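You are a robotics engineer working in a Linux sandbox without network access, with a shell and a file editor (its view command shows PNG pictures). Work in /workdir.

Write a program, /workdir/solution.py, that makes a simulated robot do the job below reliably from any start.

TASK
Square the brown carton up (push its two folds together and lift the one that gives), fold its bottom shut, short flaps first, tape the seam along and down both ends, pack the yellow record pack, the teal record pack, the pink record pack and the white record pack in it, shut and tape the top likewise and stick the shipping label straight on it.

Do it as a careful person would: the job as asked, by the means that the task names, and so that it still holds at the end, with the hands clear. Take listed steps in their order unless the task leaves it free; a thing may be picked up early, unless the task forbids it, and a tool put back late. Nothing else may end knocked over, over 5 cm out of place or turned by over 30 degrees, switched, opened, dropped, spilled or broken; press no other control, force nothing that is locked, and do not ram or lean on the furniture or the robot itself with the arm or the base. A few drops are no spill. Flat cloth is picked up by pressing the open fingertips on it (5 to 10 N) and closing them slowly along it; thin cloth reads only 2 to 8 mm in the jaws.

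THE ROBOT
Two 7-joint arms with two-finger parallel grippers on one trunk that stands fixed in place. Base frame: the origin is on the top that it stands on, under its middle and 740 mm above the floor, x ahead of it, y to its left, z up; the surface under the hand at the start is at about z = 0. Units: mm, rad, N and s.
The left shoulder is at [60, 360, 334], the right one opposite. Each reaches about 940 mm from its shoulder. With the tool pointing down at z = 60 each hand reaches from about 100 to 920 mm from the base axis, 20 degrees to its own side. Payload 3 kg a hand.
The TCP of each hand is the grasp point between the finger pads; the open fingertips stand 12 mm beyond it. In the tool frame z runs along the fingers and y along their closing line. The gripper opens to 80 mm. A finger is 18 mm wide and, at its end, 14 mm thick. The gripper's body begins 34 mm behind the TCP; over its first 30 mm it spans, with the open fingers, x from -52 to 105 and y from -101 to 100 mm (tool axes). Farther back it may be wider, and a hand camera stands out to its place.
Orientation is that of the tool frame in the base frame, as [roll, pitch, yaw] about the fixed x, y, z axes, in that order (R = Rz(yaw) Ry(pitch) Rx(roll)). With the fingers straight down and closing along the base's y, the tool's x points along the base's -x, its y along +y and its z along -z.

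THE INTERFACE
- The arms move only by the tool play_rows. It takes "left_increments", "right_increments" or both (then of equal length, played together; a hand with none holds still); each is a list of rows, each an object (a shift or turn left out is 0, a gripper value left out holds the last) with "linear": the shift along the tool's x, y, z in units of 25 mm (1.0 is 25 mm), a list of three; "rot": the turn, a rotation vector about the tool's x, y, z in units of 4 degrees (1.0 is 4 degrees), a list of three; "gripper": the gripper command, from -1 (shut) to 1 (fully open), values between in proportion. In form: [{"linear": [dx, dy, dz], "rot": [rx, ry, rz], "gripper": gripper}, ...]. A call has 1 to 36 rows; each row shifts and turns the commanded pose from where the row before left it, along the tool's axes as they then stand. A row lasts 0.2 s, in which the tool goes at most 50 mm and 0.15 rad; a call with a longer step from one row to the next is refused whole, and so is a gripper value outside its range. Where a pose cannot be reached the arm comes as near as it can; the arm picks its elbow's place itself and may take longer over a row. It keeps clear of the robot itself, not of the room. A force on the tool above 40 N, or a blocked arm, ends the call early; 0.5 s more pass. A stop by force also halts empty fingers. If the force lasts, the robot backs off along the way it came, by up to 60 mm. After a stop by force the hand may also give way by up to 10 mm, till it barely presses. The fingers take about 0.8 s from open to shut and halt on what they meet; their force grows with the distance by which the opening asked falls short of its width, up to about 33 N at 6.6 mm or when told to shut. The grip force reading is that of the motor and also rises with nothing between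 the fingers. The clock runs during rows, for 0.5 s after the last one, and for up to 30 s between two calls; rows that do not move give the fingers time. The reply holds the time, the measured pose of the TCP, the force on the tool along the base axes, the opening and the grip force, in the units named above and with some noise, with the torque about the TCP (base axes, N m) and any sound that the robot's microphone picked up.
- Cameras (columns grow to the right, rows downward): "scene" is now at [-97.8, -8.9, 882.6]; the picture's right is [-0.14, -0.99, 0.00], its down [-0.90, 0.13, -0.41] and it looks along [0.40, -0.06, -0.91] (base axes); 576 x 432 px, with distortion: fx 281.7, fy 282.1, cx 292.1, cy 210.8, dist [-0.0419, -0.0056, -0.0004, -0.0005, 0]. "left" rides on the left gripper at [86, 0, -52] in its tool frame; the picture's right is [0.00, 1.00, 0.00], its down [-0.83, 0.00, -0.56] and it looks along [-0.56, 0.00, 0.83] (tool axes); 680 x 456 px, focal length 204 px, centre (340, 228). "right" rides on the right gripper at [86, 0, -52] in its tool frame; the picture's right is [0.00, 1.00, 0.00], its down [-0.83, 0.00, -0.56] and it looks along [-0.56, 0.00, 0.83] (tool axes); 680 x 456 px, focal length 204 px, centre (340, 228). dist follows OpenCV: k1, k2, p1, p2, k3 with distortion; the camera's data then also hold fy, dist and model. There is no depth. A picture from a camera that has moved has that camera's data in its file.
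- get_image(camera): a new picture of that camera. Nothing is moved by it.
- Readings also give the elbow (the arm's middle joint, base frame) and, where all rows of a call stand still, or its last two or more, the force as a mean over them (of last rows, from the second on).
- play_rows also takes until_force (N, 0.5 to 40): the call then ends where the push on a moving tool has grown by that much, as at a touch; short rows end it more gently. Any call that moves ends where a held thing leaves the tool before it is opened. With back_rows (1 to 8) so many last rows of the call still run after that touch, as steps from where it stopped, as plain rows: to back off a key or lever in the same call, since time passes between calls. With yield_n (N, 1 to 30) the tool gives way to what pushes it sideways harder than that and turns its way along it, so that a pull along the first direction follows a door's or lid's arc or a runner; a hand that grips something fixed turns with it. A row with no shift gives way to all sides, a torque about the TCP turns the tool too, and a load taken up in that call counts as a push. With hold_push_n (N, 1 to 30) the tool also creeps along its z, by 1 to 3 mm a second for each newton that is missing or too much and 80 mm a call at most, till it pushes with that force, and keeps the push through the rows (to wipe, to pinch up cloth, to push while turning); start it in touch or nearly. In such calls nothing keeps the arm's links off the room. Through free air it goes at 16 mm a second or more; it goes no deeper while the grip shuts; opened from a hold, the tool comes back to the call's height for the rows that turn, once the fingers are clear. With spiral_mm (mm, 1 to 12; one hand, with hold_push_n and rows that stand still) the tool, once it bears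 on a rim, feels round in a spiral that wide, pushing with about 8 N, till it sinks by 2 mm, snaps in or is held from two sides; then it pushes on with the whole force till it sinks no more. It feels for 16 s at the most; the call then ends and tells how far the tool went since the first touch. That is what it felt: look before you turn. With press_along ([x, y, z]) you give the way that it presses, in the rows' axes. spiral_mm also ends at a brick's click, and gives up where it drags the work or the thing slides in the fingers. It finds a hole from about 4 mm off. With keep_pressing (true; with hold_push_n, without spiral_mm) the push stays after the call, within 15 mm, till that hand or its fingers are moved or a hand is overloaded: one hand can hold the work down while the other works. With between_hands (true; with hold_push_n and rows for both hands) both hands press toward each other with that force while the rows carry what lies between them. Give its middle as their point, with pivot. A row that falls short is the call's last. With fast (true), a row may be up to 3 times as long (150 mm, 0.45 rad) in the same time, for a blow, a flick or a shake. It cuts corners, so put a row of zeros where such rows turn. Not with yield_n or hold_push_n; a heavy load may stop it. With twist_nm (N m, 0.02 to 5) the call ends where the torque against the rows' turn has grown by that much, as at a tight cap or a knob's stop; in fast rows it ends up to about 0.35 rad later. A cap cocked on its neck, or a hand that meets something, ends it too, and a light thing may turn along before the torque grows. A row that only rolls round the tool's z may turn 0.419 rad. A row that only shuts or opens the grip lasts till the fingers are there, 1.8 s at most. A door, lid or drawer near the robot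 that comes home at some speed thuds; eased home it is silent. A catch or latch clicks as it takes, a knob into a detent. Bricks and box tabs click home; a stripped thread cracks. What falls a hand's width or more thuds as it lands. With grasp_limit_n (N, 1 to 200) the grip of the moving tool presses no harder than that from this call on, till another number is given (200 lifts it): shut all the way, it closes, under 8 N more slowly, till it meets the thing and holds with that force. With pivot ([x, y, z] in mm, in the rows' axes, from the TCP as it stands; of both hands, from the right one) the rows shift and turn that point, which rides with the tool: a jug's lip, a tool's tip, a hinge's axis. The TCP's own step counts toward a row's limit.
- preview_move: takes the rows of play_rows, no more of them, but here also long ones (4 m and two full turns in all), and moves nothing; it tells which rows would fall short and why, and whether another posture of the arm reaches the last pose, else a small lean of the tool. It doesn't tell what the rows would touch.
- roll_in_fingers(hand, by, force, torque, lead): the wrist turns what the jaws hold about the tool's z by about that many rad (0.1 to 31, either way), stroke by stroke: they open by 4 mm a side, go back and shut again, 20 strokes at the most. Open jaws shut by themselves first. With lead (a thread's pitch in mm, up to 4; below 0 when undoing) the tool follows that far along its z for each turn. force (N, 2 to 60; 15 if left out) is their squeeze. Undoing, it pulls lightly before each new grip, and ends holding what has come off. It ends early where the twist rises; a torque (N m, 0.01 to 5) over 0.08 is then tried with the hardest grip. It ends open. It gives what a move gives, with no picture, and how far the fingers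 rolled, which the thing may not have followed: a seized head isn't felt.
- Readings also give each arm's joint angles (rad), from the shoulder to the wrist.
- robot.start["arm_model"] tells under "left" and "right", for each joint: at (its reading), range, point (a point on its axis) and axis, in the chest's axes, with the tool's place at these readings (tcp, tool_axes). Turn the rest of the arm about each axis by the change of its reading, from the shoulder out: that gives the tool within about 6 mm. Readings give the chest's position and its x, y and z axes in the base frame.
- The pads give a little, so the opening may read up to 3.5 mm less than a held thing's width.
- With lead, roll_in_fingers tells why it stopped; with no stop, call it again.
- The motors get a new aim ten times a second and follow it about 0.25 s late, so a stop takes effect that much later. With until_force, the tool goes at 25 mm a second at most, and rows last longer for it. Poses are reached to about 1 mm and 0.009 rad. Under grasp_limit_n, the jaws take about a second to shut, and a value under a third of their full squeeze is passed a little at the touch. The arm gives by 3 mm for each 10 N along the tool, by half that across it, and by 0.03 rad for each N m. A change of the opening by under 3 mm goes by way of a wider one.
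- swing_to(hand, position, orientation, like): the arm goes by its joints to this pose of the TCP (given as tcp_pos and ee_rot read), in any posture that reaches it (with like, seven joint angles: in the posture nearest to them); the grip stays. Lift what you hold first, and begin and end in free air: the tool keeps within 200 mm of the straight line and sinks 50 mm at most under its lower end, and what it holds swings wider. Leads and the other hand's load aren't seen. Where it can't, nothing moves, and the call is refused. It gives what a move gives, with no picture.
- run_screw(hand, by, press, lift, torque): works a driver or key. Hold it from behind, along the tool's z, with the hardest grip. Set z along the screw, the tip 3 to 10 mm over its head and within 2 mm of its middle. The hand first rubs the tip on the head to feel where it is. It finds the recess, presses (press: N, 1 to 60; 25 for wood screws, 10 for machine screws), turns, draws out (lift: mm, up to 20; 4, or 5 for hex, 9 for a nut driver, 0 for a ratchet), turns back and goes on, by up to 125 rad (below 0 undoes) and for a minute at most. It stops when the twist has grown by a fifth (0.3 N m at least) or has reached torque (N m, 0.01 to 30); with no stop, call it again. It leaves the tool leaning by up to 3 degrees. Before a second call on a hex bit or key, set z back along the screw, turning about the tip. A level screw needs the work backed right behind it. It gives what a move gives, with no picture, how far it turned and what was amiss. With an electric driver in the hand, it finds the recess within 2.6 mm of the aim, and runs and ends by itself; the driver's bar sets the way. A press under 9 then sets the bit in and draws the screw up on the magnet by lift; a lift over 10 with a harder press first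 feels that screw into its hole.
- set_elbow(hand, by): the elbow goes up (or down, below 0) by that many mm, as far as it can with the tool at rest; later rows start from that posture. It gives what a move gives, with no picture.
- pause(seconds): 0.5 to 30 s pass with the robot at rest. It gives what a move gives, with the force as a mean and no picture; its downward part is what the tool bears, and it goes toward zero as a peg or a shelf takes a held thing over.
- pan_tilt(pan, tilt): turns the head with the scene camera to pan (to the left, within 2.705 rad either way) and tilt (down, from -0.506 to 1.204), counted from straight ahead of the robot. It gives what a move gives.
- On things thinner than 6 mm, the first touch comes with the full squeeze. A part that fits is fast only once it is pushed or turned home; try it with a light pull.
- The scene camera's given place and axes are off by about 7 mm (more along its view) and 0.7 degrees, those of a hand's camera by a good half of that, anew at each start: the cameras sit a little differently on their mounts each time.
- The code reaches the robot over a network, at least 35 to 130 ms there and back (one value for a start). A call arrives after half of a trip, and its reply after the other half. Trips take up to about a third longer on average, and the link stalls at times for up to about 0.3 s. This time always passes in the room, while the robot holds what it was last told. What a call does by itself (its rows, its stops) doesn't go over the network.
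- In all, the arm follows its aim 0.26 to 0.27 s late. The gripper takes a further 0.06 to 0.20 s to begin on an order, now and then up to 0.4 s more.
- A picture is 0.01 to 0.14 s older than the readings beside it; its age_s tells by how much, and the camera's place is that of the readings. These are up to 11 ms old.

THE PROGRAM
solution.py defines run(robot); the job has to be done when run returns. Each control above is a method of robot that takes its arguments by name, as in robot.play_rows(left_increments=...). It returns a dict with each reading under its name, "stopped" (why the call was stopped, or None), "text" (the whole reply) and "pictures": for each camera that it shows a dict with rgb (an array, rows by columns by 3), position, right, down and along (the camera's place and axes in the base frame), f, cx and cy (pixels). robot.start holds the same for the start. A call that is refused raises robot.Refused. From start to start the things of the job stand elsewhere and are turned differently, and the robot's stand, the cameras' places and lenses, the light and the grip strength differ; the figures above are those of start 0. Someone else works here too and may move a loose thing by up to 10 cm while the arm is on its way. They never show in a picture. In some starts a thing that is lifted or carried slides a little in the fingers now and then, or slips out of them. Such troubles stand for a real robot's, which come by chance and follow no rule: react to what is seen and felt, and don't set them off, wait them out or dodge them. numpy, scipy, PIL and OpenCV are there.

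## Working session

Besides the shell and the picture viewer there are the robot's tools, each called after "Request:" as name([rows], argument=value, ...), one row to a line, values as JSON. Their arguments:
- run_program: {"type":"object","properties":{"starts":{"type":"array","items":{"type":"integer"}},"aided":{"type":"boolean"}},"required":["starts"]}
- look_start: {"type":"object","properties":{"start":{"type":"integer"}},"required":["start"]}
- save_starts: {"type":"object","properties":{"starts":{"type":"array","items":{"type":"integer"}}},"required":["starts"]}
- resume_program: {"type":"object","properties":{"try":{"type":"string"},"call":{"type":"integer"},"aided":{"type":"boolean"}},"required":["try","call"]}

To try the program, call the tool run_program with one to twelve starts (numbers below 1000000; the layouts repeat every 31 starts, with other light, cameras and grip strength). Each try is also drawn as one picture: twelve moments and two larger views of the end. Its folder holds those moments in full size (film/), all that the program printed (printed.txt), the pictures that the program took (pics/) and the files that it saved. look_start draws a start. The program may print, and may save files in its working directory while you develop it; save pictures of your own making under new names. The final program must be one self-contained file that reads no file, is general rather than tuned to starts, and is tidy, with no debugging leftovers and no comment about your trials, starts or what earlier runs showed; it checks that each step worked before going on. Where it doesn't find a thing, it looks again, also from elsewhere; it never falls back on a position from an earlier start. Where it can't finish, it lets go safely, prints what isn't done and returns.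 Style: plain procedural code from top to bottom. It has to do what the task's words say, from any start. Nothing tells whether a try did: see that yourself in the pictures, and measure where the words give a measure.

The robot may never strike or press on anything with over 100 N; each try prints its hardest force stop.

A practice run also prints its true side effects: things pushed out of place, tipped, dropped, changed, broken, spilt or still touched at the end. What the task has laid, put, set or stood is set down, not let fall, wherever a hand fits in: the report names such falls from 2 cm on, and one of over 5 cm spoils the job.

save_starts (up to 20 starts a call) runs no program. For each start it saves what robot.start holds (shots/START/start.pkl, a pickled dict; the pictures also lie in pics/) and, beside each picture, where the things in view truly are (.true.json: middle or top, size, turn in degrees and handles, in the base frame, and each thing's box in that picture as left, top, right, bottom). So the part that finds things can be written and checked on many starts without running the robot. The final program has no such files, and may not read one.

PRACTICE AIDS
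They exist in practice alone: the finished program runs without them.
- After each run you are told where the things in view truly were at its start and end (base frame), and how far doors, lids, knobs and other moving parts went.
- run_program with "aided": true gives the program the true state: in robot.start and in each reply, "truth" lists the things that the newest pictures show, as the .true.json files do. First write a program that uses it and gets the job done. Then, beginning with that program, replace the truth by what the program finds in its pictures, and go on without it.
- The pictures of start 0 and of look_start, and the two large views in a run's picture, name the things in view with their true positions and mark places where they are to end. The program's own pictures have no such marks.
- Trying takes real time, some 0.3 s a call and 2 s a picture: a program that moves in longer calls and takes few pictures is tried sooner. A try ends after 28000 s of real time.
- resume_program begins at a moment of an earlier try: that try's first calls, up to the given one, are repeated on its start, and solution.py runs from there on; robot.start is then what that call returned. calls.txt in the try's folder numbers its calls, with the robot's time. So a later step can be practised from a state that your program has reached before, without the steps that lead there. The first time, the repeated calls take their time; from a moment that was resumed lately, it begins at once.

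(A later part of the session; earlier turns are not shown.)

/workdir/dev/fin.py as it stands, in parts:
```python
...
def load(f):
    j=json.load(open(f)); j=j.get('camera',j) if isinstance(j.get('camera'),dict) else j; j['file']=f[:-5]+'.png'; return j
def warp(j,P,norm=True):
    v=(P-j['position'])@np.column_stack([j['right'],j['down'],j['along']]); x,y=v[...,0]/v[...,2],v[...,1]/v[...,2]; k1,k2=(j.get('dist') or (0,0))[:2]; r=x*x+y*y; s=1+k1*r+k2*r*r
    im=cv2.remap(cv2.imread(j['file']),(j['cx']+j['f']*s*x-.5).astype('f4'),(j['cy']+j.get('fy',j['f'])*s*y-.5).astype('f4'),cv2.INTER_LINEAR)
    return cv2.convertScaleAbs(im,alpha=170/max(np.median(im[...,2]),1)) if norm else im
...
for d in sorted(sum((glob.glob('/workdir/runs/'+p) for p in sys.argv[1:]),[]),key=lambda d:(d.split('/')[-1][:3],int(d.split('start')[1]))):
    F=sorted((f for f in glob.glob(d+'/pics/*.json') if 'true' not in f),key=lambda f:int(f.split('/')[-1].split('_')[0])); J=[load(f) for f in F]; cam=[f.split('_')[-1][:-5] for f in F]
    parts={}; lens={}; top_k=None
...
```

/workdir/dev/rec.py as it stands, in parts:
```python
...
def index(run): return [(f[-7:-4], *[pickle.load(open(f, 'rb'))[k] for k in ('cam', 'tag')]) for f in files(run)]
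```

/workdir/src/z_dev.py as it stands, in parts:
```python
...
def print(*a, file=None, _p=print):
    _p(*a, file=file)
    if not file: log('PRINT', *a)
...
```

Request:
run_program(starts=[310,311,312,313,314,315,316,317,318,319,320,321])

```text
start 310: the program ran to its end; ended at 1267 s after 644 calls; force stops 1, the hardest at 46 N; side effects: none; picture: runs/095_start310/film.png
truly, at the start (base frame, mm): yellow record pack middle [127.0, 137.0, 92.0], turned -82.0 degrees; brown carton inside top [111.0, -103.0, 94.0], turned -96.0 degrees; teal record pack middle [216.0, 191.0, 92.0], turned -76.0 degrees; pink record pack middle [288.0, 166.0, 92.0], turned -89.0 degrees; white record pack middle [364.0, 191.0, 92.0], turned -76.0 degrees; shipping label middle [386.0, -483.0, 75.0], turned -113.0 degrees; leaflet middle [526.0, -152.0, 133.0], turned -89.0 degrees; label feeder middle [410.0, -493.0, 38.0], turned -113.0 degrees
truly, at the end (base frame, mm): brown carton middle [416.0, 72.0, 105.0], turned -87.0 degrees; shipping label middle [372.0, 72.0, 210.0], turned 1.0 degrees; guide pillar middle [129.0, -1100.0, 53.0], turned 90.0 degrees; guide pillar middle [129.0, -1160.0, 53.0], turned 90.0 degrees; centre pin middle [129.0, -1220.0, 42.0], turned 90.0 degrees; setting board middle [104.0, -1200.0, 17.0], turned -90.0 degrees; red tape gun middle [148.0, -581.0, 29.0], turned 10.0 degrees
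truly, parts that move: brown carton back top flap turns from 90 (shut) to 0 (open) degrees: 0 at the start, -128.3 to 90.3 on the way, 89.7 at the end; brown carton front top flap turns from 90 (shut) to 0 (open) degrees: 0 at the start, -129.7 to 90.3 on the way, 90 at the end; brown carton left top flap turns from 90 (shut) to 0 (open) degrees: 0 at the start, 0 to 90.8 on the way, 89.7 at the end; brown carton left wall turns from 90 (shut) to 0 (open) degrees: 2 at the start, 2 to 133.3 on the way, 89.8 at the end; brown carton back wall turns from 90 (shut) to 0 (open) degrees: 178 at the start, 46.7 to 178 on the way, 90.2 at the end; brown carton left bottom flap turns from 90 (shut) to 0 (open) degrees: 0 at the start, 0 to 93.9 on the way, 89.7 at the end; brown carton front bottom flap turns from 90 (shut) to 0 (open) degrees: 0 at the start, -1.5 to 90 on the way, 89.9 at the end; brown carton back bottom flap turns from 90 (shut) to 0 (open) degrees: 0 at the start, -1.5 to 90 on the way, 89.9 at the end

start 311: the program ran to its end; ended at 1279 s after 649 calls; force stops 1, the hardest at 43 N; side effects: none; picture: runs/095_start311/film.png
truly, at the start (base frame, mm): yellow record pack middle [120.0, 104.0, 92.0], turned -96.0 degrees; brown carton inside top [91.0, -180.0, 94.0], turned -76.0 degrees; teal record pack middle [202.0, 82.0, 92.0], turned -103.0 degrees; pink record pack middle [310.0, 154.0, 92.0], turned -82.0 degrees; white record pack middle [430.0, 108.0, 92.0], turned -99.0 degrees; shipping label middle [374.0, -548.0, 75.0], turned -119.0 degrees; leaflet middle [538.0, -239.0, 133.0], turned -87.0 degrees; brown carton back top flap middle [373.0, -297.0, 12.0], turned to 0.0 degrees (shut 90.0, open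 0.0); label feeder middle [397.0, -561.0, 38.0], turned -119.0 degrees; brown carton back wall middle [228.0, -332.0, 12.0], turned to 178.0 degrees (shut 90.0, open 0.0); brown carton left top flap middle [323.0, -108.0, 9.0], turned to 0.0 degrees (shut 90.0, open 0.0); brown carton front top flap middle [330.0, -122.0, 2.0], turned to 0.0 degrees (shut 90.0, open 0.0)
truly, at the end (base frame, mm): brown carton middle [408.0, 61.0, 105.0], turned -89.0 degrees; shipping label middle [365.0, 61.0, 210.0], turned 2.0 degrees; guide pillar middle [129.0, -1150.0, 53.0], turned 90.0 degrees; red tape gun middle [143.0, -626.0, 29.0], turned -3.0 degrees; guide pillar middle [129.0, -1210.0, 53.0], turned 90.0 degrees
truly, parts that move: brown carton back top flap turns from 90 (shut) to 0 (open) degrees: 0 at the start, -128.4 to 90.2 on the way, 89.6 at the end; brown carton back wall turns from 90 (shut) to 0 (open) degrees: 178 at the start, 46.2 to 178 on the way, 90.2 at the end; brown carton left top flap turns from 90 (shut) to 0 (open) degrees: 0 at the start, 0 to 90.7 on the way, 89.7 at the end; brown carton front top flap turns from 90 (shut) to 0 (open) degrees: 0 at the start, -128.2 to 90.3 on the way, 90 at the end; brown carton left wall turns from 90 (shut) to 0 (open) degrees: 2 at the start, 2 to 133.8 on the way, 89.8 at the end; brown carton left bottom flap turns from 90 (shut) to 0 (open) degrees: 0 at the start, 0 to 93.5 on the way, 89.7 at the end; brown carton front bottom flap turns from 90 (shut) to 0 (open) degrees: 0 at the start, -0.3 to 90 on the way, 89.9 at the end; brown carton back bottom flap turns from 90 (shut) to 0 (open) degrees: 0 at the start, -0.2 to 90 on the way, 89.9 at the end

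start 312: the program ran to its end; ended at 1284 s after 660 calls; force stops 0; side effects: none; picture: runs/095_start312/film.png
truly, at the start (base frame, mm): yellow record pack middle [118.0, 156.0, 92.0], turned -60.0 degrees; brown carton inside top [80.0, -106.0, 94.0], turned -82.0 degrees; teal record pack middle [240.0, 177.0, 92.0], turned -84.0 degrees; pink record pack middle [308.0, 175.0, 92.0], turned -94.0 degrees; white record pack middle [413.0, 176.0, 92.0], turned -111.0 degrees; shipping label middle [289.0, -445.0, 75.0], turned -95.0 degrees; leaflet middle [532.0, -158.0, 133.0], turned -95.0 degrees; brown carton back top flap middle [349.0, -249.0, 12.0], turned to 0.0 degrees (shut 90.0, open 0.0); brown carton front top flap middle [324.0, -71.0, 2.0], turned to 0.0 degrees (shut 90.0, open 0.0); brown carton left top flap middle [318.0, -57.0, 9.0], turned to 0.0 degrees (shut 90.0, open 0.0)
truly, at the end (base frame, mm): brown carton middle [412.0, 68.0, 105.0], turned -86.0 degrees; shipping label middle [369.0, 65.0, 210.0], turned 4.0 degrees; guide pillar middle [129.0, -1100.0, 53.0], turned 90.0 degrees; guide pillar middle [129.0, -1160.0, 53.0], turned 90.0 degrees; centre pin middle [129.0, -1220.0, 42.0], turned 90.0 degrees; setting board middle [104.0, -1200.0, 17.0], turned -90.0 degrees; red tape gun middle [220.0, -618.0, 29.0], turned 6.0 degrees
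truly, parts that move: brown carton back top flap turns from 90 (shut) to 0 (open) degrees: 0 at the start, -130 to 90.3 on the way, 89.8 at the end; brown carton front top flap turns from 90 (shut) to 0 (open) degrees: 0 at the start, -128.3 to 90.3 on the way, 90 at the end; brown carton left top flap turns from 90 (shut) to 0 (open) degrees: 0 at the start, 0 to 91.1 on the way, 89.7 at the end; brown carton back wall turns from 90 (shut) to 0 (open) degrees: 178 at the start, 46.4 to 178 on the way, 90.2 at the end; brown carton left wall turns from 90 (shut) to 0 (open) degrees: 2 at the start, 2 to 133.6 on the way, 89.8 at the end; brown carton back bottom flap turns from 90 (shut) to 0 (open) degrees: 0 at the start, -1.5 to 90 on the way, 89.9 at the end; brown carton left bottom flap turns from 90 (shut) to 0 (open) degrees: 0 at the start, 0 to 93.6 on the way, 89.7 at the end; brown carton right wall turns from 90 (shut) to 0 (open) degrees: 2 at the start, 2 to 133.6 on the way, 89.8 at the end

start 313: the program ran to its end; ended at 1244 s after 628 calls; force stops 0; side effects: none; picture: runs/095_start313/film.png
truly, at the start (base frame, mm): yellow record pack middle [125.0, 129.0, 92.0], turned -67.0 degrees; brown carton inside top [128.0, -148.0, 94.0], turned -85.0 degrees; teal record pack middle [228.0, 121.0, 92.0], turned -100.0 degrees; pink record pack middle [308.0, 90.0, 92.0], turned -91.0 degrees; white record pack middle [403.0, 140.0, 92.0], turned -98.0 degrees; shipping label middle [295.0, -516.0, 75.0], turned -85.0 degrees; leaflet middle [543.0, -209.0, 133.0], turned -88.0 degrees; brown carton left top flap middle [368.0, -112.0, 9.0], turned to 0.0 degrees (shut 90.0, open 0.0); brown carton back top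 flap middle [389.0, -306.0, 12.0], turned to 0.0 degrees (shut 90.0, open 0.0); brown carton front top flap middle [373.0, -126.0, 2.0], turned to 0.0 degrees (shut 90.0, open 0.0)
truly, at the end (base frame, mm): brown carton middle [410.0, 66.0, 105.0], turned -87.0 degrees; shipping label middle [364.0, 67.0, 210.0], turned 2.0 degrees; guide pillar middle [129.0, -1150.0, 53.0], turned 90.0 degrees; red tape gun middle [196.0, -688.0, 29.0], turned 14.0 degrees; guide pillar middle [129.0, -1210.0, 53.0], turned 90.0 degrees
truly, parts that move: brown carton left top flap turns from 90 (shut) to 0 (open) degrees: 0 at the start, 0 to 90.3 on the way, 89.7 at the end; brown carton back top flap turns from 90 (shut) to 0 (open) degrees: 0 at the start, -129.3 to 90.3 on the way, 89.7 at the end; brown carton front top flap turns from 90 (shut) to 0 (open) degrees: 0 at the start, -128.5 to 90.3 on the way, 90 at the end; brown carton left wall turns from 90 (shut) to 0 (open) degrees: 2 at the start, 2 to 133.2 on the way, 89.8 at the end; brown carton back wall turns from 90 (shut) to 0 (open) degrees: 178 at the start, 46.8 to 178 on the way, 90.2 at the end; brown carton left bottom flap turns from 90 (shut) to 0 (open) degrees: 0 at the start, 0 to 92.7 on the way, 89.7 at the end; brown carton front bottom flap turns from 90 (shut) to 0 (open) degrees: 0 at the start, -1.4 to 90 on the way, 90 at the end; brown carton back bottom flap turns from 90 (shut) to 0 (open) degrees: 0 at the start, -1.4 to 90 on the way, 90 at the end

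start 314: the program ran to its end; ended at 445 s after 249 calls; force stops 0; side effects: none; picture: runs/095_start314/film.png
truly, at the start (base frame, mm): brown carton middle [199.0, -103.0, 2.0], turned -81.0 degrees; yellow record pack middle [137.0, 183.0, 92.0], turned -95.0 degrees; brown carton inside top [103.0, -119.0, 94.0], turned -81.0 degrees; teal record pack middle [203.0, 141.0, 92.0], turned -96.0 degrees; pink record pack middle [292.0, 175.0, 92.0], turned -77.0 degrees; white record pack middle [425.0, 173.0, 92.0], turned -72.0 degrees; shipping label middle [279.0, -447.0, 75.0], turned -104.0 degrees; leaflet middle [546.0, -234.0, 133.0], turned -92.0 degrees; brown carton back top flap middle [375.0, -256.0, 12.0], turned to 0.0 degrees (shut 90.0, open 0.0)
truly, at the end (base frame, mm): yellow record pack middle [407.0, -531.0, 92.0], turned 90.0 degrees; teal record pack middle [400.0, -750.0, 92.0], turned 90.0 degrees; pink record pack middle [459.0, -749.0, 92.0], turned -90.0 degrees; white record pack middle [519.0, -749.0, 92.0], turned -90.0 degrees; shipping label middle [279.0, -447.0, 75.0], turned -104.0 degrees; guide pillar middle [129.0, -1100.0, 53.0], turned 90.0 degrees; guide pillar middle [129.0, -1160.0, 53.0], turned 90.0 degrees; red tape gun middle [162.0, -655.0, 29.0], turned 22.0 degrees; centre pin middle [129.0, -1220.0, 42.0], turned 90.0 degrees; setting board middle [104.0, -1200.0, 17.0], turned -90.0 degrees
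truly, parts that move: brown carton back top flap turns from 90 (shut) to 0 (open) degrees: 0 at the start, 0 to 0 on the way, 0 at the end; brown carton back wall turns from 90 (shut) to 0 (open) degrees: 178 at the start, 50.5 to 178 on the way, 119.7 at the end; brown carton left top flap turns from 90 (shut) to 0 (open) degrees: 0 at the start, 0 to 0.9 on the way, 0.9 at the end; brown carton front top flap turns from 90 (shut) to 0 (open) degrees: 0 at the start, 0 to 0.1 on the way, 0 at the end; brown carton left wall turns from 90 (shut) to 0 (open) degrees: 2 at the start, 2 to 129.5 on the way, 60.4 at the end; brown carton back bottom flap turns from 90 (shut) to 0 (open) degrees: 0 at the start, 0 to 0 on the way, 0 at the end; brown carton left bottom flap turns from 90 (shut) to 0 (open) degrees: 0 at the start, 0 to 0 on the way, 0 at the end; brown carton right wall turns from 90 (shut) to 0 (open) degrees: 2 at the start, 2 to 129.5 on the way, 60.4 at the end
Trouble in squaring the carton up: the carton has not stayed square
Trouble in squaring the carton up: the carton is not seen
Trouble in squaring the carton up: the carton is not seen
Trouble in squaring the carton up: the carton is not seen
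Trouble in squaring the carton up: the carton is not seen
Trouble in squaring the carton up: the carton is not seen
Trouble in squaring the carton up: the carton is not seen
Trouble in squaring the carton up: the carton is not seen
Not done: squaring the carton up; standing it up; shutting and taping the bottom; laying the tape gun down; turning the carton over; opening the top; packing the yellow pack; checking it; packing the teal pack; checking it; packing the pink pack; checking it; packing the white pack; checking it; shutting and taping the top; laying the tape gun aside; taking the label; laying it on the carton; wiping it down; putting the tape gun back; drawing the hands back

start 315: the program ran to its end; ended at 1411 s after 687 calls; force stops 0; side effects: none; picture: runs/095_start315/film.png
truly, at the start (base frame, mm): yellow record pack middle [101.0, 152.0, 92.0], turned -84.0 degrees; brown carton inside top [151.0, -68.0, 94.0], turned -92.0 degrees; teal record pack middle [188.0, 162.0, 92.0], turned -96.0 degrees; pink record pack middle [303.0, 173.0, 92.0], turned -77.0 degrees; white record pack middle [400.0, 133.0, 92.0], turned -96.0 degrees; shipping label middle [262.0, -451.0, 75.0], turned -102.0 degrees; leaflet middle [543.0, -207.0, 133.0], turned -92.0 degrees; brown carton back top flap middle [390.0, -257.0, 12.0], turned to 0.0 degrees (shut 90.0, open 0.0); brown carton left top flap middle [394.0, -62.0, 9.0], turned to 0.0 degrees (shut 90.0, open 0.0); brown carton front top flap middle [397.0, -77.0, 2.0], turned to 0.0 degrees (shut 90.0, open 0.0)
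truly, at the end (base frame, mm): brown carton middle [406.0, 65.0, 105.0], turned -86.0 degrees; shipping label middle [362.0, 63.0, 210.0], turned 4.0 degrees; guide pillar middle [129.0, -1100.0, 53.0], turned 90.0 degrees; guide pillar middle [129.0, -1160.0, 53.0], turned 90.0 degrees; red tape gun middle [164.0, -618.0, 29.0], turned -7.0 degrees; centre pin middle [129.0, -1220.0, 42.0], turned 90.0 degrees; setting board middle [104.0, -1200.0, 17.0], turned -90.0 degrees
truly, parts that move: brown carton back top flap turns from 90 (shut) to 0 (open) degrees: 0 at the start, -127.6 to 90.2 on the way, 89.7 at the end; brown carton left top flap turns from 90 (shut) to 0 (open) degrees: 0 at the start, 0 to 90.5 on the way, 89.7 at the end; brown carton front top flap turns from 90 (shut) to 0 (open) degrees: 0 at the start, -129.2 to 90.3 on the way, 90 at the end; brown carton back wall turns from 90 (shut) to 0 (open) degrees: 178 at the start, 45.7 to 178 on the way, 90.2 at the end; brown carton left wall turns from 90 (shut) to 0 (open) degrees: 2 at the start, 2 to 134.3 on the way, 89.8 at the end; brown carton back bottom flap turns from 90 (shut) to 0 (open) degrees: 0 at the start, 0 to 90 on the way, 89.9 at the end; brown carton left bottom flap turns from 90 (shut) to 0 (open) degrees: 0 at the start, 0 to 93.1 on the way, 89.7 at the end; brown carton front bottom flap turns from 90 (shut) to 0 (open) degrees: 0 at the start, 0 to 90 on the way, 90 at the end
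Trouble in laying the tape gun ready: it slipped out of the fingers
Trouble in putting the tape gun back: it slipped out of the fingers

start 316: the program ran to its end; ended at 1277 s after 625 calls; force stops 0; side effects: none; picture: runs/095_start316/film.png
truly, at the start (base frame, mm): yellow record pack middle [145.0, 133.0, 92.0], turned -105.0 degrees; brown carton inside top [137.0, -134.0, 94.0], turned -85.0 degrees; teal record pack middle [223.0, 159.0, 92.0], turned -92.0 degrees; pink record pack middle [312.0, 145.0, 92.0], turned -79.0 degrees; white record pack middle [398.0, 167.0, 92.0], turned -86.0 degrees; shipping label middle [395.0, -479.0, 75.0], turned -91.0 degrees; leaflet middle [538.0, -122.0, 133.0], turned -89.0 degrees; brown carton back top flap middle [398.0, -291.0, 12.0], turned to -0.0 degrees (shut 90.0, open 0.0); label feeder middle [421.0, -480.0, 38.0], turned -91.0 degrees; brown carton left top flap middle [377.0, -97.0, 9.0], turned to 0.0 degrees (shut 90.0, open 0.0); brown carton front top flap middle [382.0, -112.0, 2.0], turned to 0.0 degrees (shut 90.0, open 0.0)
truly, at the end (base frame, mm): brown carton middle [409.0, 70.0, 105.0], turned -85.0 degrees; shipping label middle [368.0, 69.0, 210.0], turned 6.0 degrees; guide pillar middle [129.0, -1100.0, 53.0], turned 90.0 degrees; guide pillar middle [129.0, -1160.0, 53.0], turned 90.0 degrees; centre pin middle [129.0, -1220.0, 42.0], turned 90.0 degrees; red tape gun middle [148.0, -582.0, 29.0], turned -19.0 degrees; setting board middle [104.0, -1200.0, 17.0], turned -90.0 degrees
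truly, parts that move: brown carton back top flap turns from 90 (shut) to 0 (open) degrees: -0 at the start, -129 to 90.3 on the way, 89.6 at the end; brown carton left top flap turns from 90 (shut) to 0 (open) degrees: 0 at the start, 0 to 91.1 on the way, 89.7 at the end; brown carton front top flap turns from 90 (shut) to 0 (open) degrees: 0 at the start, -129 to 90.3 on the way, 89.9 at the end; brown carton back wall turns from 90 (shut) to 0 (open) degrees: 178 at the start, 46.4 to 178 on the way, 90.2 at the end; brown carton left wall turns from 90 (shut) to 0 (open) degrees: 2 at the start, 2 to 133.6 on the way, 89.8 at the end; brown carton left bottom flap turns from 90 (shut) to 0 (open) degrees: 0 at the start, 0 to 93.4 on the way, 89.7 at the end; brown carton front bottom flap turns from 90 (shut) to 0 (open) degrees: 0 at the start, -1.5 to 90 on the way, 89.9 at the end; brown carton back bottom flap turns from 90 (shut) to 0 (open) degrees: 0 at the start, -1.5 to 90 on the way, 89.9 at the end

start 317: the program ran to its end; ended at 1263 s after 638 calls; force stops 1, the hardest at 45 N; side effects: none; picture: runs/095_start317/film.png
truly, at the start (base frame, mm): yellow record pack middle [89.0, 155.0, 92.0], turned -88.0 degrees; brown carton inside top [67.0, -90.0, 94.0], turned -90.0 degrees; teal record pack middle [169.0, 159.0, 92.0], turned -91.0 degrees; pink record pack middle [249.0, 155.0, 92.0], turned -89.0 degrees; white record pack middle [329.0, 159.0, 92.0], turned -92.0 degrees; shipping label middle [274.0, -470.0, 75.0], turned -90.0 degrees; leaflet middle [490.0, -180.0, 133.0], turned -90.0 degrees; brown carton back top flap middle [313.0, -270.0, 12.0], turned to 0.0 degrees (shut 90.0, open 0.0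); brown carton left top flap middle [309.0, -75.0, 9.0], turned to 0.0 degrees (shut 90.0, open 0.0); brown carton front top flap middle [313.0, -90.0, 2.0], turned to 0.0 degrees (shut 90.0, open 0.0)
truly, at the end (base frame, mm): brown carton middle [365.0, 50.0, 105.0], turned -91.0 degrees; shipping label middle [321.0, 53.0, 210.0], turned 0.0 degrees; guide pillar middle [79.0, -1100.0, 53.0], turned 90.0 degrees; guide pillar middle [79.0, -1160.0, 53.0], turned 90.0 degrees; red tape gun middle [106.0, -599.0, 29.0], turned -2.0 degrees; centre pin middle [79.0, -1220.0, 42.0], turned 90.0 degrees; setting board middle [54.0, -1200.0, 17.0], turned -90.0 degrees; nickel stamper middle [249.0, -1210.0, 51.0], turned 90.0 degrees
truly, parts that move: brown carton back top flap turns from 90 (shut) to 0 (open) degrees: 0 at the start, -128.3 to 90.1 on the way, 89.5 at the end; brown carton left top flap turns from 90 (shut) to 0 (open) degrees: 0 at the start, 0 to 90.7 on the way, 89.7 at the end; brown carton front top flap turns from 90 (shut) to 0 (open) degrees: 0 at the start, -128.7 to 90.3 on the way, 90 at the end; brown carton back wall turns from 90 (shut) to 0 (open) degrees: 178 at the start, 46.4 to 178 on the way, 90.2 at the end; brown carton left wall turns from 90 (shut) to 0 (open) degrees: 2 at the start, 2 to 133.6 on the way, 89.8 at the end; brown carton right wall turns from 90 (shut) to 0 (open) degrees: 2 at the start, 2 to 133.6 on the way, 89.8 at the end; brown carton back bottom flap turns from 90 (shut) to 0 (open) degrees: 0 at the start, -1.5 to 90.1 on the way, 89.9 at the end; brown carton right top flap turns from 90 (shut) to 0 (open) degrees: -0 at the start, -0 to 90.7 on the way, 89.7 at the end

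start 318: the program ran to its end; ended at 1265 s after 632 calls; force stops 0; side effects: none; picture: runs/095_start318/film.png
truly, at the start (base frame, mm): yellow record pack middle [103.0, 124.0, 92.0], turned -67.0 degrees; brown carton inside top [97.0, -119.0, 94.0], turned -96.0 degrees; teal record pack middle [212.0, 146.0, 92.0], turned -100.0 degrees; pink record pack middle [309.0, 164.0, 92.0], turned -80.0 degrees; white record pack middle [419.0, 151.0, 92.0], turned -110.0 degrees; shipping label middle [381.0, -474.0, 75.0], turned -95.0 degrees; leaflet middle [531.0, -171.0, 133.0], turned -92.0 degrees
truly, at the end (base frame, mm): brown carton middle [404.0, 59.0, 105.0], turned -88.0 degrees; shipping label middle [360.0, 59.0, 210.0], turned 3.0 degrees; guide pillar middle [129.0, -1100.0, 53.0], turned 90.0 degrees; guide pillar middle [129.0, -1160.0, 53.0], turned 90.0 degrees; centre pin middle [129.0, -1220.0, 42.0], turned 90.0 degrees; setting board middle [104.0, -1200.0, 17.0], turned -90.0 degrees; red tape gun middle [167.0, -595.0, 29.0], turned 7.0 degrees
truly, parts that move: brown carton back top flap turns from 90 (shut) to 0 (open) degrees: 0 at the start, -128.7 to 90.2 on the way, 89.6 at the end; brown carton left top flap turns from 90 (shut) to 0 (open) degrees: 0 at the start, 0 to 90.5 on the way, 89.7 at the end; brown carton front top flap turns from 90 (shut) to 0 (open) degrees: 0 at the start, -128.7 to 90.3 on the way, 89.9 at the end; brown carton left wall turns from 90 (shut) to 0 (open) degrees: 2 at the start, 2 to 133.7 on the way, 89.8 at the end; brown carton back wall turns from 90 (shut) to 0 (open) degrees: 178 at the start, 46.3 to 178 on the way, 90.2 at the end; brown carton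 left bottom flap turns from 90 (shut) to 0 (open) degrees: 0 at the start, 0 to 93.3 on the way, 89.7 at the end; brown carton front bottom flap turns from 90 (shut) to 0 (open) degrees: 0 at the start, -0.8 to 90.2 on the way, 89.9 at the end; brown carton right top flap turns from 90 (shut) to 0 (open) degrees: -0 at the start, -0 to 90.4 on the way, 89.7 at the end

start 319: the program ran to its end; ended at 1316 s after 658 calls; force stops 0; side effects: none; picture: runs/095_start319/film.png
truly, at the start (base frame, mm): brown carton middle [233.0, -76.0, 2.0], turned -90.0 degrees; yellow record pack middle [113.0, 161.0, 92.0], turned -91.0 degrees; brown carton inside top [136.0, -76.0, 94.0], turned -90.0 degrees; teal record pack middle [204.0, 188.0, 92.0], turned -109.0 degrees; pink record pack middle [300.0, 185.0, 92.0], turned -96.0 degrees; white record pack middle [426.0, 147.0, 92.0], turned -63.0 degrees; shipping label middle [391.0, -501.0, 75.0], turned -75.0 degrees; leaflet middle [540.0, -175.0, 133.0], turned -88.0 degrees; brown carton back top flap middle [383.0, -255.0, 12.0], turned to 0.0 degrees (shut 90.0, open 0.0); brown carton front top flap middle [382.0, -75.0, 2.0], turned to 0.0 degrees (shut 90.0, open 0.0); brown carton left top flap middle [378.0, -60.0, 9.0], turned to 0.0 degrees (shut 90.0, open 0.0); label feeder middle [416.0, -494.0, 38.0], turned -75.0 degrees
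truly, at the end (base frame, mm): brown carton middle [407.0, 64.0, 105.0], turned -87.0 degrees; shipping label middle [365.0, 64.0, 210.0], turned 1.0 degrees; guide pillar middle [129.0, -1100.0, 53.0], turned 90.0 degrees; guide pillar middle [129.0, -1160.0, 53.0], turned 90.0 degrees; centre pin middle [129.0, -1220.0, 42.0], turned 90.0 degrees; setting board middle [104.0, -1200.0, 17.0], turned -90.0 degrees; red tape gun middle [142.0, -557.0, 29.0], turned -2.0 degrees
truly, parts that move: brown carton back top flap turns from 90 (shut) to 0 (open) degrees: 0 at the start, -128.6 to 90.3 on the way, 89.5 at the end; brown carton front top flap turns from 90 (shut) to 0 (open) degrees: 0 at the start, -128.5 to 90.3 on the way, 89.9 at the end; brown carton left top flap turns from 90 (shut) to 0 (open) degrees: 0 at the start, 0 to 90.4 on the way, 89.7 at the end; brown carton back wall turns from 90 (shut) to 0 (open) degrees: 178 at the start, 46.7 to 178 on the way, 90.2 at the end; brown carton left wall turns from 90 (shut) to 0 (open) degrees: 2 at the start, 2 to 133.3 on the way, 89.8 at the end; brown carton back bottom flap turns from 90 (shut) to 0 (open) degrees: 0 at the start, -1.5 to 90 on the way, 89.9 at the end; brown carton left bottom flap turns from 90 (shut) to 0 (open) degrees: 0 at the start, 0 to 93 on the way, 89.7 at the end; brown carton front bottom flap turns from 90 (shut) to 0 (open) degrees: 0 at the start, -1.5 to 90 on the way, 90 at the end
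Trouble in standing the white pack aside: the white is not seen
Trouble in standing the white pack aside: the white is not seen

start 320: the program ran to its end; ended at 1282 s after 647 calls; force stops 0; side effects: none; picture: runs/095_start320/film.png
truly, at the start (base frame, mm): yellow record pack middle [110.0, 154.0, 92.0], turned -97.0 degrees; brown carton inside top [138.0, -131.0, 94.0], turned -92.0 degrees; teal record pack middle [173.0, 173.0, 92.0], turned -89.0 degrees; pink record pack middle [325.0, 152.0, 92.0], turned -91.0 degrees; white record pack middle [417.0, 177.0, 92.0], turned -80.0 degrees; shipping label middle [391.0, -492.0, 75.0], turned -75.0 degrees; leaflet middle [539.0, -156.0, 133.0], turned -91.0 degrees; brown carton back top flap middle [378.0, -319.0, 12.0], turned to 0.0 degrees (shut 90.0, open 0.0); label feeder middle [416.0, -485.0, 38.0], turned -75.0 degrees; brown carton front top flap middle [384.0, -139.0, 2.0], turned to 0.0 degrees (shut 90.0, open 0.0); brown carton left top flap middle [380.0, -124.0, 9.0], turned to 0.0 degrees (shut 90.0, open 0.0); brown carton back wall middle [229.0, -314.0, 12.0], turned to 178.0 degrees (shut 90.0, open 0.0); brown carton left wall middle [235.0, -119.0, 9.0], turned to 2.0 degrees (shut 90.0, open 0.0)
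truly, at the end (base frame, mm): brown carton middle [410.0, 68.0, 105.0], turned -86.0 degrees; shipping label middle [365.0, 67.0, 210.0], turned 4.0 degrees; guide pillar middle [129.0, -1100.0, 53.0], turned 90.0 degrees; guide pillar middle [129.0, -1160.0, 53.0], turned 90.0 degrees; centre pin middle [129.0, -1220.0, 42.0], turned 90.0 degrees; setting board middle [104.0, -1200.0, 17.0], turned -90.0 degrees; red tape gun middle [163.0, -580.0, 29.0], turned 14.0 degrees
truly, parts that move: brown carton back top flap turns from 90 (shut) to 0 (open) degrees: 0 at the start, -128.9 to 90.3 on the way, 89.8 at the end; brown carton front top flap turns from 90 (shut) to 0 (open) degrees: 0 at the start, -128.5 to 90.3 on the way, 90 at the end; brown carton left top flap turns from 90 (shut) to 0 (open) degrees: 0 at the start, 0 to 90.5 on the way, 89.7 at the end; brown carton back wall turns from 90 (shut) to 0 (open) degrees: 178 at the start, 46.1 to 178 on the way, 90.2 at the end; brown carton left wall turns from 90 (shut) to 0 (open) degrees: 2 at the start, 2 to 133.9 on the way, 89.8 at the end; brown carton left bottom flap turns from 90 (shut) to 0 (open) degrees: 0 at the start, 0 to 93.9 on the way, 89.7 at the end; brown carton front bottom flap turns from 90 (shut) to 0 (open) degrees: 0 at the start, 0 to 90 on the way, 90 at the end; brown carton back bottom flap turns from 90 (shut) to 0 (open) degrees: 0 at the start, 0 to 90.3 on the way, 89.9 at the end
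Trouble in putting the tape gun back: it slipped out of the fingers

start 321: the program ran to its end; ended at 2818 s after 1444 calls; force stops 0; side effects: none; picture: runs/095_start321/film.png
truly, at the start (base frame, mm): yellow record pack middle [151.0, 152.0, 92.0], turned -97.0 degrees; brown carton inside top [108.0, -155.0, 94.0], turned -85.0 degrees; teal record pack middle [233.0, 106.0, 92.0], turned -87.0 degrees; pink record pack middle [306.0, 82.0, 92.0], turned -102.0 degrees; white record pack middle [431.0, 109.0, 92.0], turned -98.0 degrees; shipping label middle [271.0, -494.0, 75.0], turned -98.0 degrees; leaflet middle [531.0, -242.0, 133.0], turned -88.0 degrees; label feeder middle [297.0, -498.0, 38.0], turned -98.0 degrees; brown carton back top flap middle [370.0, -310.0, 12.0], turned to 0.0 degrees (shut 90.0, open 0.0); brown carton left top flap middle [348.0, -116.0, 9.0], turned to 0.0 degrees (shut 90.0, open 0.0); brown carton front top flap middle [353.0, -131.0, 2.0], turned to 0.0 degrees (shut 90.0, open 0.0)
truly, at the end (base frame, mm): brown carton middle [403.0, 42.0, 105.0], turned -94.0 degrees; shipping label middle [271.0, -494.0, 75.0], turned -98.0 degrees; guide pillar middle [129.0, -1150.0, 53.0], turned 90.0 degrees; red tape gun middle [166.0, -652.0, 29.0], turned 22.0 degrees; guide pillar middle [129.0, -1210.0, 53.0], turned 90.0 degrees
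truly, parts that move: brown carton back top flap turns from 90 (shut) to 0 (open) degrees: 0 at the start, -128.7 to 90.2 on the way, 89.8 at the end; brown carton left top flap turns from 90 (shut) to 0 (open) degrees: 0 at the start, 0 to 90.3 on the way, 89.7 at the end; brown carton front top flap turns from 90 (shut) to 0 (open) degrees: 0 at the start, -128.1 to 90.3 on the way, 89.9 at the end; brown carton left wall turns from 90 (shut) to 0 (open) degrees: 2 at the start, 2 to 133.7 on the way, 89.6 at the end; brown carton back wall turns from 90 (shut) to 0 (open) degrees: 178 at the start, 46.3 to 178 on the way, 90.4 at the end; brown carton left bottom flap turns from 90 (shut) to 0 (open) degrees: 0 at the start, 0 to 92.9 on the way, 89.7 at the end; brown carton front bottom flap turns from 90 (shut) to 0 (open) degrees: 0 at the start, 0 to 90.1 on the way, 89.9 at the end; brown carton back bottom flap turns from 90 (shut) to 0 (open) degrees: 0 at the start, 0 to 90.1 on the way, 89.9 at the end
Trouble in shutting and taping the bottom: it slipped out of the fingers
Trouble in shutting and taping the top: the tape does not cover the seam and both ends
Trouble in shutting and taping the top: the tape does not cover the seam and both ends
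Trouble in shutting and taping the top: it slipped out of the fingers
Trouble in shutting and taping the top: the tape does not cover the seam and both ends
Trouble in shutting and taping the top: the tape does not cover the seam and both ends
Trouble in shutting and taping the top: the tape does not cover the seam and both ends
Trouble in shutting and taping the top: the tape does not cover the seam and both ends
Trouble in shutting and taping the top: the tape gun does not meet the table
Not done: shutting and taping the top; laying the tape gun aside; taking the label; laying it on the carton; wiping it down; putting the tape gun back; drawing the hands back
```

```bash
cd /workdir/dev; python3 fin.py '095*'
```

```text
310 62 100% 64 56 100% 66 | 311 56 100% 56 64 100% 56 | 312 54 100% 64 64 100% 64 | 313 60 100% 50 54 100% 52 | 314 - - - - - - | 315 56 100% 60 58 100% 60 | 316 64 100% 54 54 100% 56 | 317 60 100% 62 54 100% 64 | 318 64 100% 58 56 99% 60 | 319 58 100% 56 58 100% 56 | 320 60 100% 58 56 100% 60 | 321 54 100% 58 44 100% 60 | 
```

View /tmp/m.png

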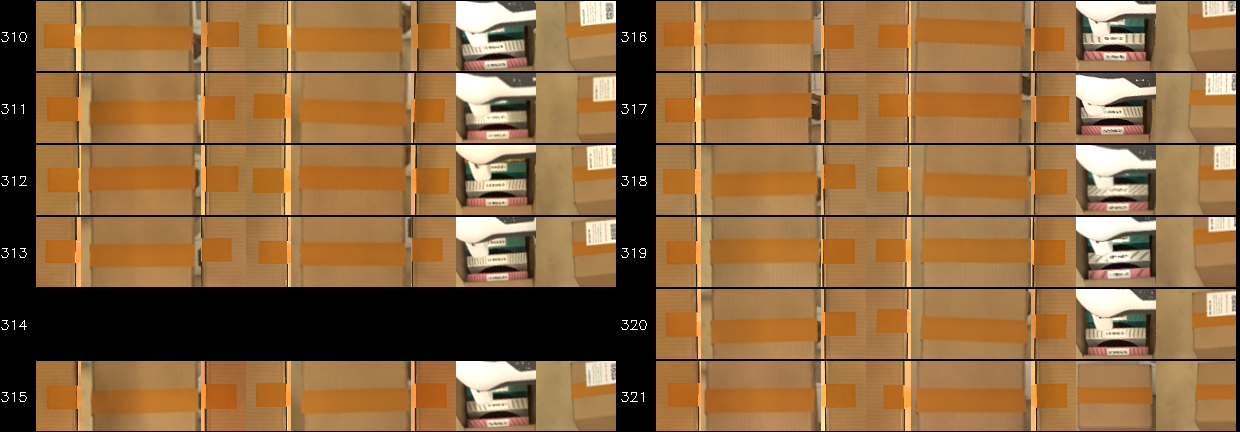

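```bash
cd /workdir/dev; cat > _t.py <<'E'
import sys; sys.argv=['x']
s=open('fin.py').read(); exec(s[:s.index('rows=[]')])
d='/workdir/runs/095_start321'
F=sorted((f for f in glob.glob(d+'/pics/*.json') if 'true' not in f),key=lambda f:int(f.split('/')[-1].split('_')[0])); J=[load(f) for f in F]; cam=[f.split('_')[-1][:-5] for f in F]
ims=[];raw=[]
for k in range(len(F)-2):
    if cam[k:k+3]!=['left','right','scene']: continue
    a,b=np.array(J[k]['position']),np.array(J[k+1]['position'])
    if abs(np.linalg.norm(a-b)-500)>15 or abs(a[2]-b[2])>12 or min(abs(a[2]-278),abs(a[2]-367))>12: continue
    top=a[2]<320; rim=(a+b)/2; rim[2]=208 if top else 297; u=(b-a)*(1,1,0); u/=np.linalg.norm(u); far=np.cross(Z,u)
    print(F[k].split('/')[-1],rim.round(),u.round(2))
    col=[]
    for side,j in ((-1,J[k]),(1,J[k+1])):
        B,A=np.meshgrid(np.arange(-70,70,1.),np.arange(20,-90,-1.)); P=rim+B[...,None]*far+108*side*u+A[...,None]*Z
        im=warp(j,P); im[20::10,:6]=0; im[20,:12]=255; col.append(im)
    ims.append(np.vstack(col)); raw.append(np.hstack([cv2.imread(J[k+i]['file'])[:400] for i in (0,1)]))
m=np.hstack(ims); m=np.pad(m,((0,0),(0,1360-m.shape[1]),(0,0)))
cv2.imwrite('/tmp/m.png',np.vstack([m,raw[1]]))
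E
python3 _t.py
```

```text
388_left.json [315.  54. 297.] [-0.17 -0.99  0.  ]
630_left.json [309.  51. 208.] [-0.07 -1.    0.  ]
649_left.json [311.  51. 208.] [-0.07 -1.    0.  ]
778_left.json [310.  49. 208.] [-0.07 -1.   -0.  ]
797_left.json [310.  50. 208.] [-0.07 -1.   -0.  ]
879_left.json [311.  50. 208.] [-0.07 -1.   -0.  ]
992_left.json [309.  49. 208.] [-0.07 -1.    0.  ]
1011_left.json [310.  50. 208.] [-0.06 -1.    0.  ]
1140_left.json [309.  49. 208.] [-0.07 -1.   -0.  ]
1159_left.json [310.  50. 208.] [-0.07 -1.    0.  ]
1294_left.json [309.  48. 208.] [-0.07 -1.   -0.  ]
1313_left.json [310.  49. 208.] [-0.07 -1.   -0.  ]
1442_left.json [308.  49. 208.] [-0.07 -1.    0.  ]
1461_left.json [310.  49. 208.] [-0.06 -1.    0.  ]Traceback (most recent call last):
  File "/workdir/dev/_t.py", line 17, in <module>
    m=np.hstack(ims); m=np.pad(m,((0,0),(0,1360-m.shape[1]),(0,0)))
                        ~~~~~~^^^^^^^^^^^^^^^^^^^^^^^^^^^^^^^^^^^^^
    pad_width = _as_pairs(pad_width, array.ndim, as_index=True)
    raise ValueError("index can't contain negative values")
ValueError: index can't contain negative values
```

View /tmp/m.png

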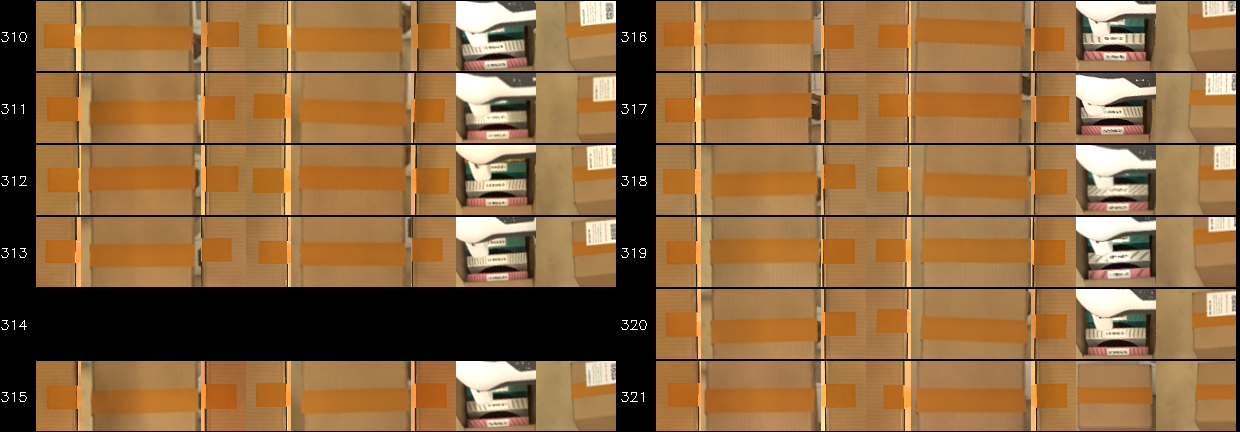

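View /workdir/runs/095_start314/film.png

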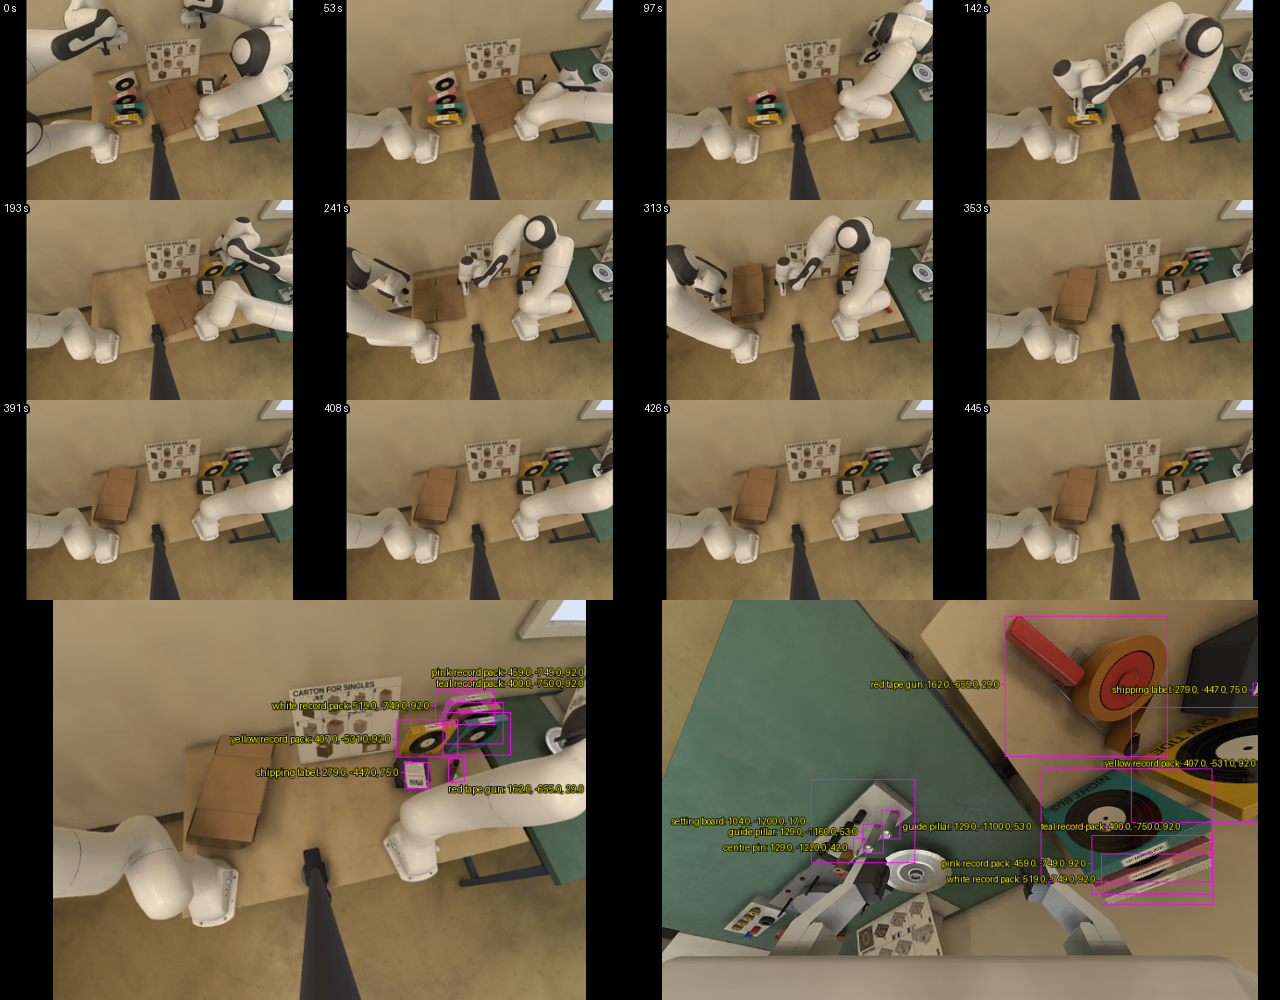

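```bash
cd /workdir/dev; sed -i 's/m=np.hstack(ims);/m=np.hstack(ims[:2]+ims[3::2]);/' _t.py; python3 _t.py >/dev/null; cp /tmp/m.png /tmp/m1.png; awk '$2>235 && $2<330' ../runs/095_start314/calls.txt | tr '\n' ';' | sed 's/ s play_rows/p/g; s/ s get_image/i/g; s/ s swing_to/s/g'; echo; grep -E "square" ../runs/093_start218/log.txt | cut -c1-170; grep -A12 "STOP" ../runs/087_start198/log.txt | cut -c1-150 | head -12
```

```text
124 235.5s;125 237.1s;126 238.7s;127 240.4s;128 240.5i;129 240.7i;130 240.9i;131 243.0p;132 243.9p;133 246.7p;134 248.1p;135 250.6p;136 254.6p;137 262.5p;138 264.3p;139 269.5p;140 271.4p;141 272.6p;142 272.7i;143 272.9i;144 273.1i;145 276.0p;146 278.3p;147 280.8s;148 283.1s;149 285.6s;150 287.2s;151 289.1s;152 291.4s;153 293.5s;154 294.3s;155 294.4i;156 294.9i;157 297.9s;158 300.1s;159 302.5s;160 305.3s;161 307.9s;162 309.3s;163 310.7s;164 312.5s;165 312.6i;166 312.8i;167 313.0i;168 315.9p;169 318.1p;170 320.7s;171 322.7s;172 324.7s;173 327.9s;
#111 205 attempt/square/drag l(259,-116,35) F(0,0,0) w80   
#112 208 attempt/square/drag/feel l(259,-117,26) F(0,0,1) w80  touch 
#113 209 attempt/square/drag/slide l(259,-117,25) F(-1,2,10) w80   
#114 210 attempt/square/drag/slide l(235,-29,25) F(1,-3,11) w80   
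#115 213 attempt/square/drag/slide l(260,99,25) F(-2,-3,12) w80   
#116 215 attempt/square/drag/slide l(288,227,25) F(-1,-3,12) w80   
#117 217 attempt/square/drag/slide l(300,361,25) F(0,-4,11) w80   
#118 221 attempt/square/drag/slide l(455,362,22) F(-3,0,7) w80   
#119 222 attempt/square/drag l(455,361,121) F(0,0,0) w80   
#127 233 attempt/square/drag l(422,356,33) F(0,0,0) w80   
#128 235 attempt/square/drag/feel l(423,358,23) F(1,0,0) w80  touch 
#129 236 attempt/square/drag/slide l(423,358,23) F(-3,0,11) w80   
#130 237 attempt/square/drag/slide l(423,357,23) F(-1,4,11) w80   
#131 239 attempt/square/drag/slide l(435,356,23) F(-3,0,10) w80   
#132 240 attempt/square/drag/slide l(447,357,22) F(-4,0,11) w80   
#133 241 attempt/square/drag/slide l(456,360,22) F(-3,-3,11) w80   
#134 242 attempt/square/drag/slide l(456,360,22) F(-4,-3,12) w80   
#135 244 attempt/square/drag l(456,360,118) F(0,0,-1) w80   
#150 267 attempt/square l(410,466,26) F(0,0,0) w0 r(404,30,31) F(-1,0,0) w0   
#151 268 attempt/square/settle l(408,466,26) F(0,0,-1) w0 r(404,30,32) F(0,0,0) w0   
#152 271 attempt/square l(408,463,14) F(0,0,0) w0 r(404,33,21) F(0,0,0) w0   
#153 273 attempt/square/feel l(407,454,14) F(-1,1,0) w0 r(403,43,21) F(0,-2,1) w0  touch 
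#154 276 attempt/square l(407,454,15) F(0,19,1) w0 r(404,44,18) F(-1,-19,2) w0   
#155 280 attempt/square l(408,455,36) F(0,16,-2) w0 r(404,49,60) F(0,-16,2) w0   
#156 288 attempt/square l(406,348,191) F(0,2,-1) w0 r(404,161,176) F(0,-2,-1) w0   
#157 289 attempt/square l(406,348,191) F(0,2,-1) w0 r(404,161,176) F(0,-2,-1) w0   
#158 294 attempt/square l(407,456,35) F(0,1,-1) w0 r(405,189,191) F(0,-1,1) w0   
#159 296 attempt/square l(407,468,27) F(0,0,0) w0 r(404,174,196) F(0,0,0) w0   
#160 297 attempt/square l(407,539,87) F(0,0,0) w80 r(404,116,215) F(0,0,0) w80   
#154 285 attempt/square l(406,441,14) F(-2,0,7) w0 r(402,10,20) F(0,0,0) w0  STOP stopped in row 6 (left hand): the force on the tool passed its limit
PRINT Trouble in squaring the carton up: stopped in row 6 (left hand): the force on the tool passed its limit at 40 N (the readings are from after the
#155 287 attempt/retreat r(404,2,100) F(0,0,0) w0   
#156 289 attempt/retreat l(407,447,93) F(1,0,0) w0   
    see#166 carton [385. 225.] -91 sh42 [ 0.  0. -0.]
    see#176 carton [386. 224.] -91 sh31 [ 1. -1.  0.]
#177 329 attempt/square l(408,442,26) F(0,1,0) w0 r(403,5,34) F(0,0,0) w0   
#178 330 attempt/square/settle l(408,442,26) F(0,0,0) w0 r(403,6,32) F(0,-1,-1) w0   
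#179 332 attempt/square l(409,439,15) F(0,0,0) w0 r(403,10,19) F(0,0,0) w0   
#180 334 attempt/square/feel l(408,430,15) F(0,1,0) w0 r(402,19,18) F(1,0,0) w0  touch 
#181 337 attempt/square l(408,430,15) F(-1,20,1) w0 r(404,19,19) F(-1,-19,2) w0   
#182 341 attempt/square l(408,431,35) F(0,14,-1) w0 r(404,25,60) F(0,-15,0) w0   
```

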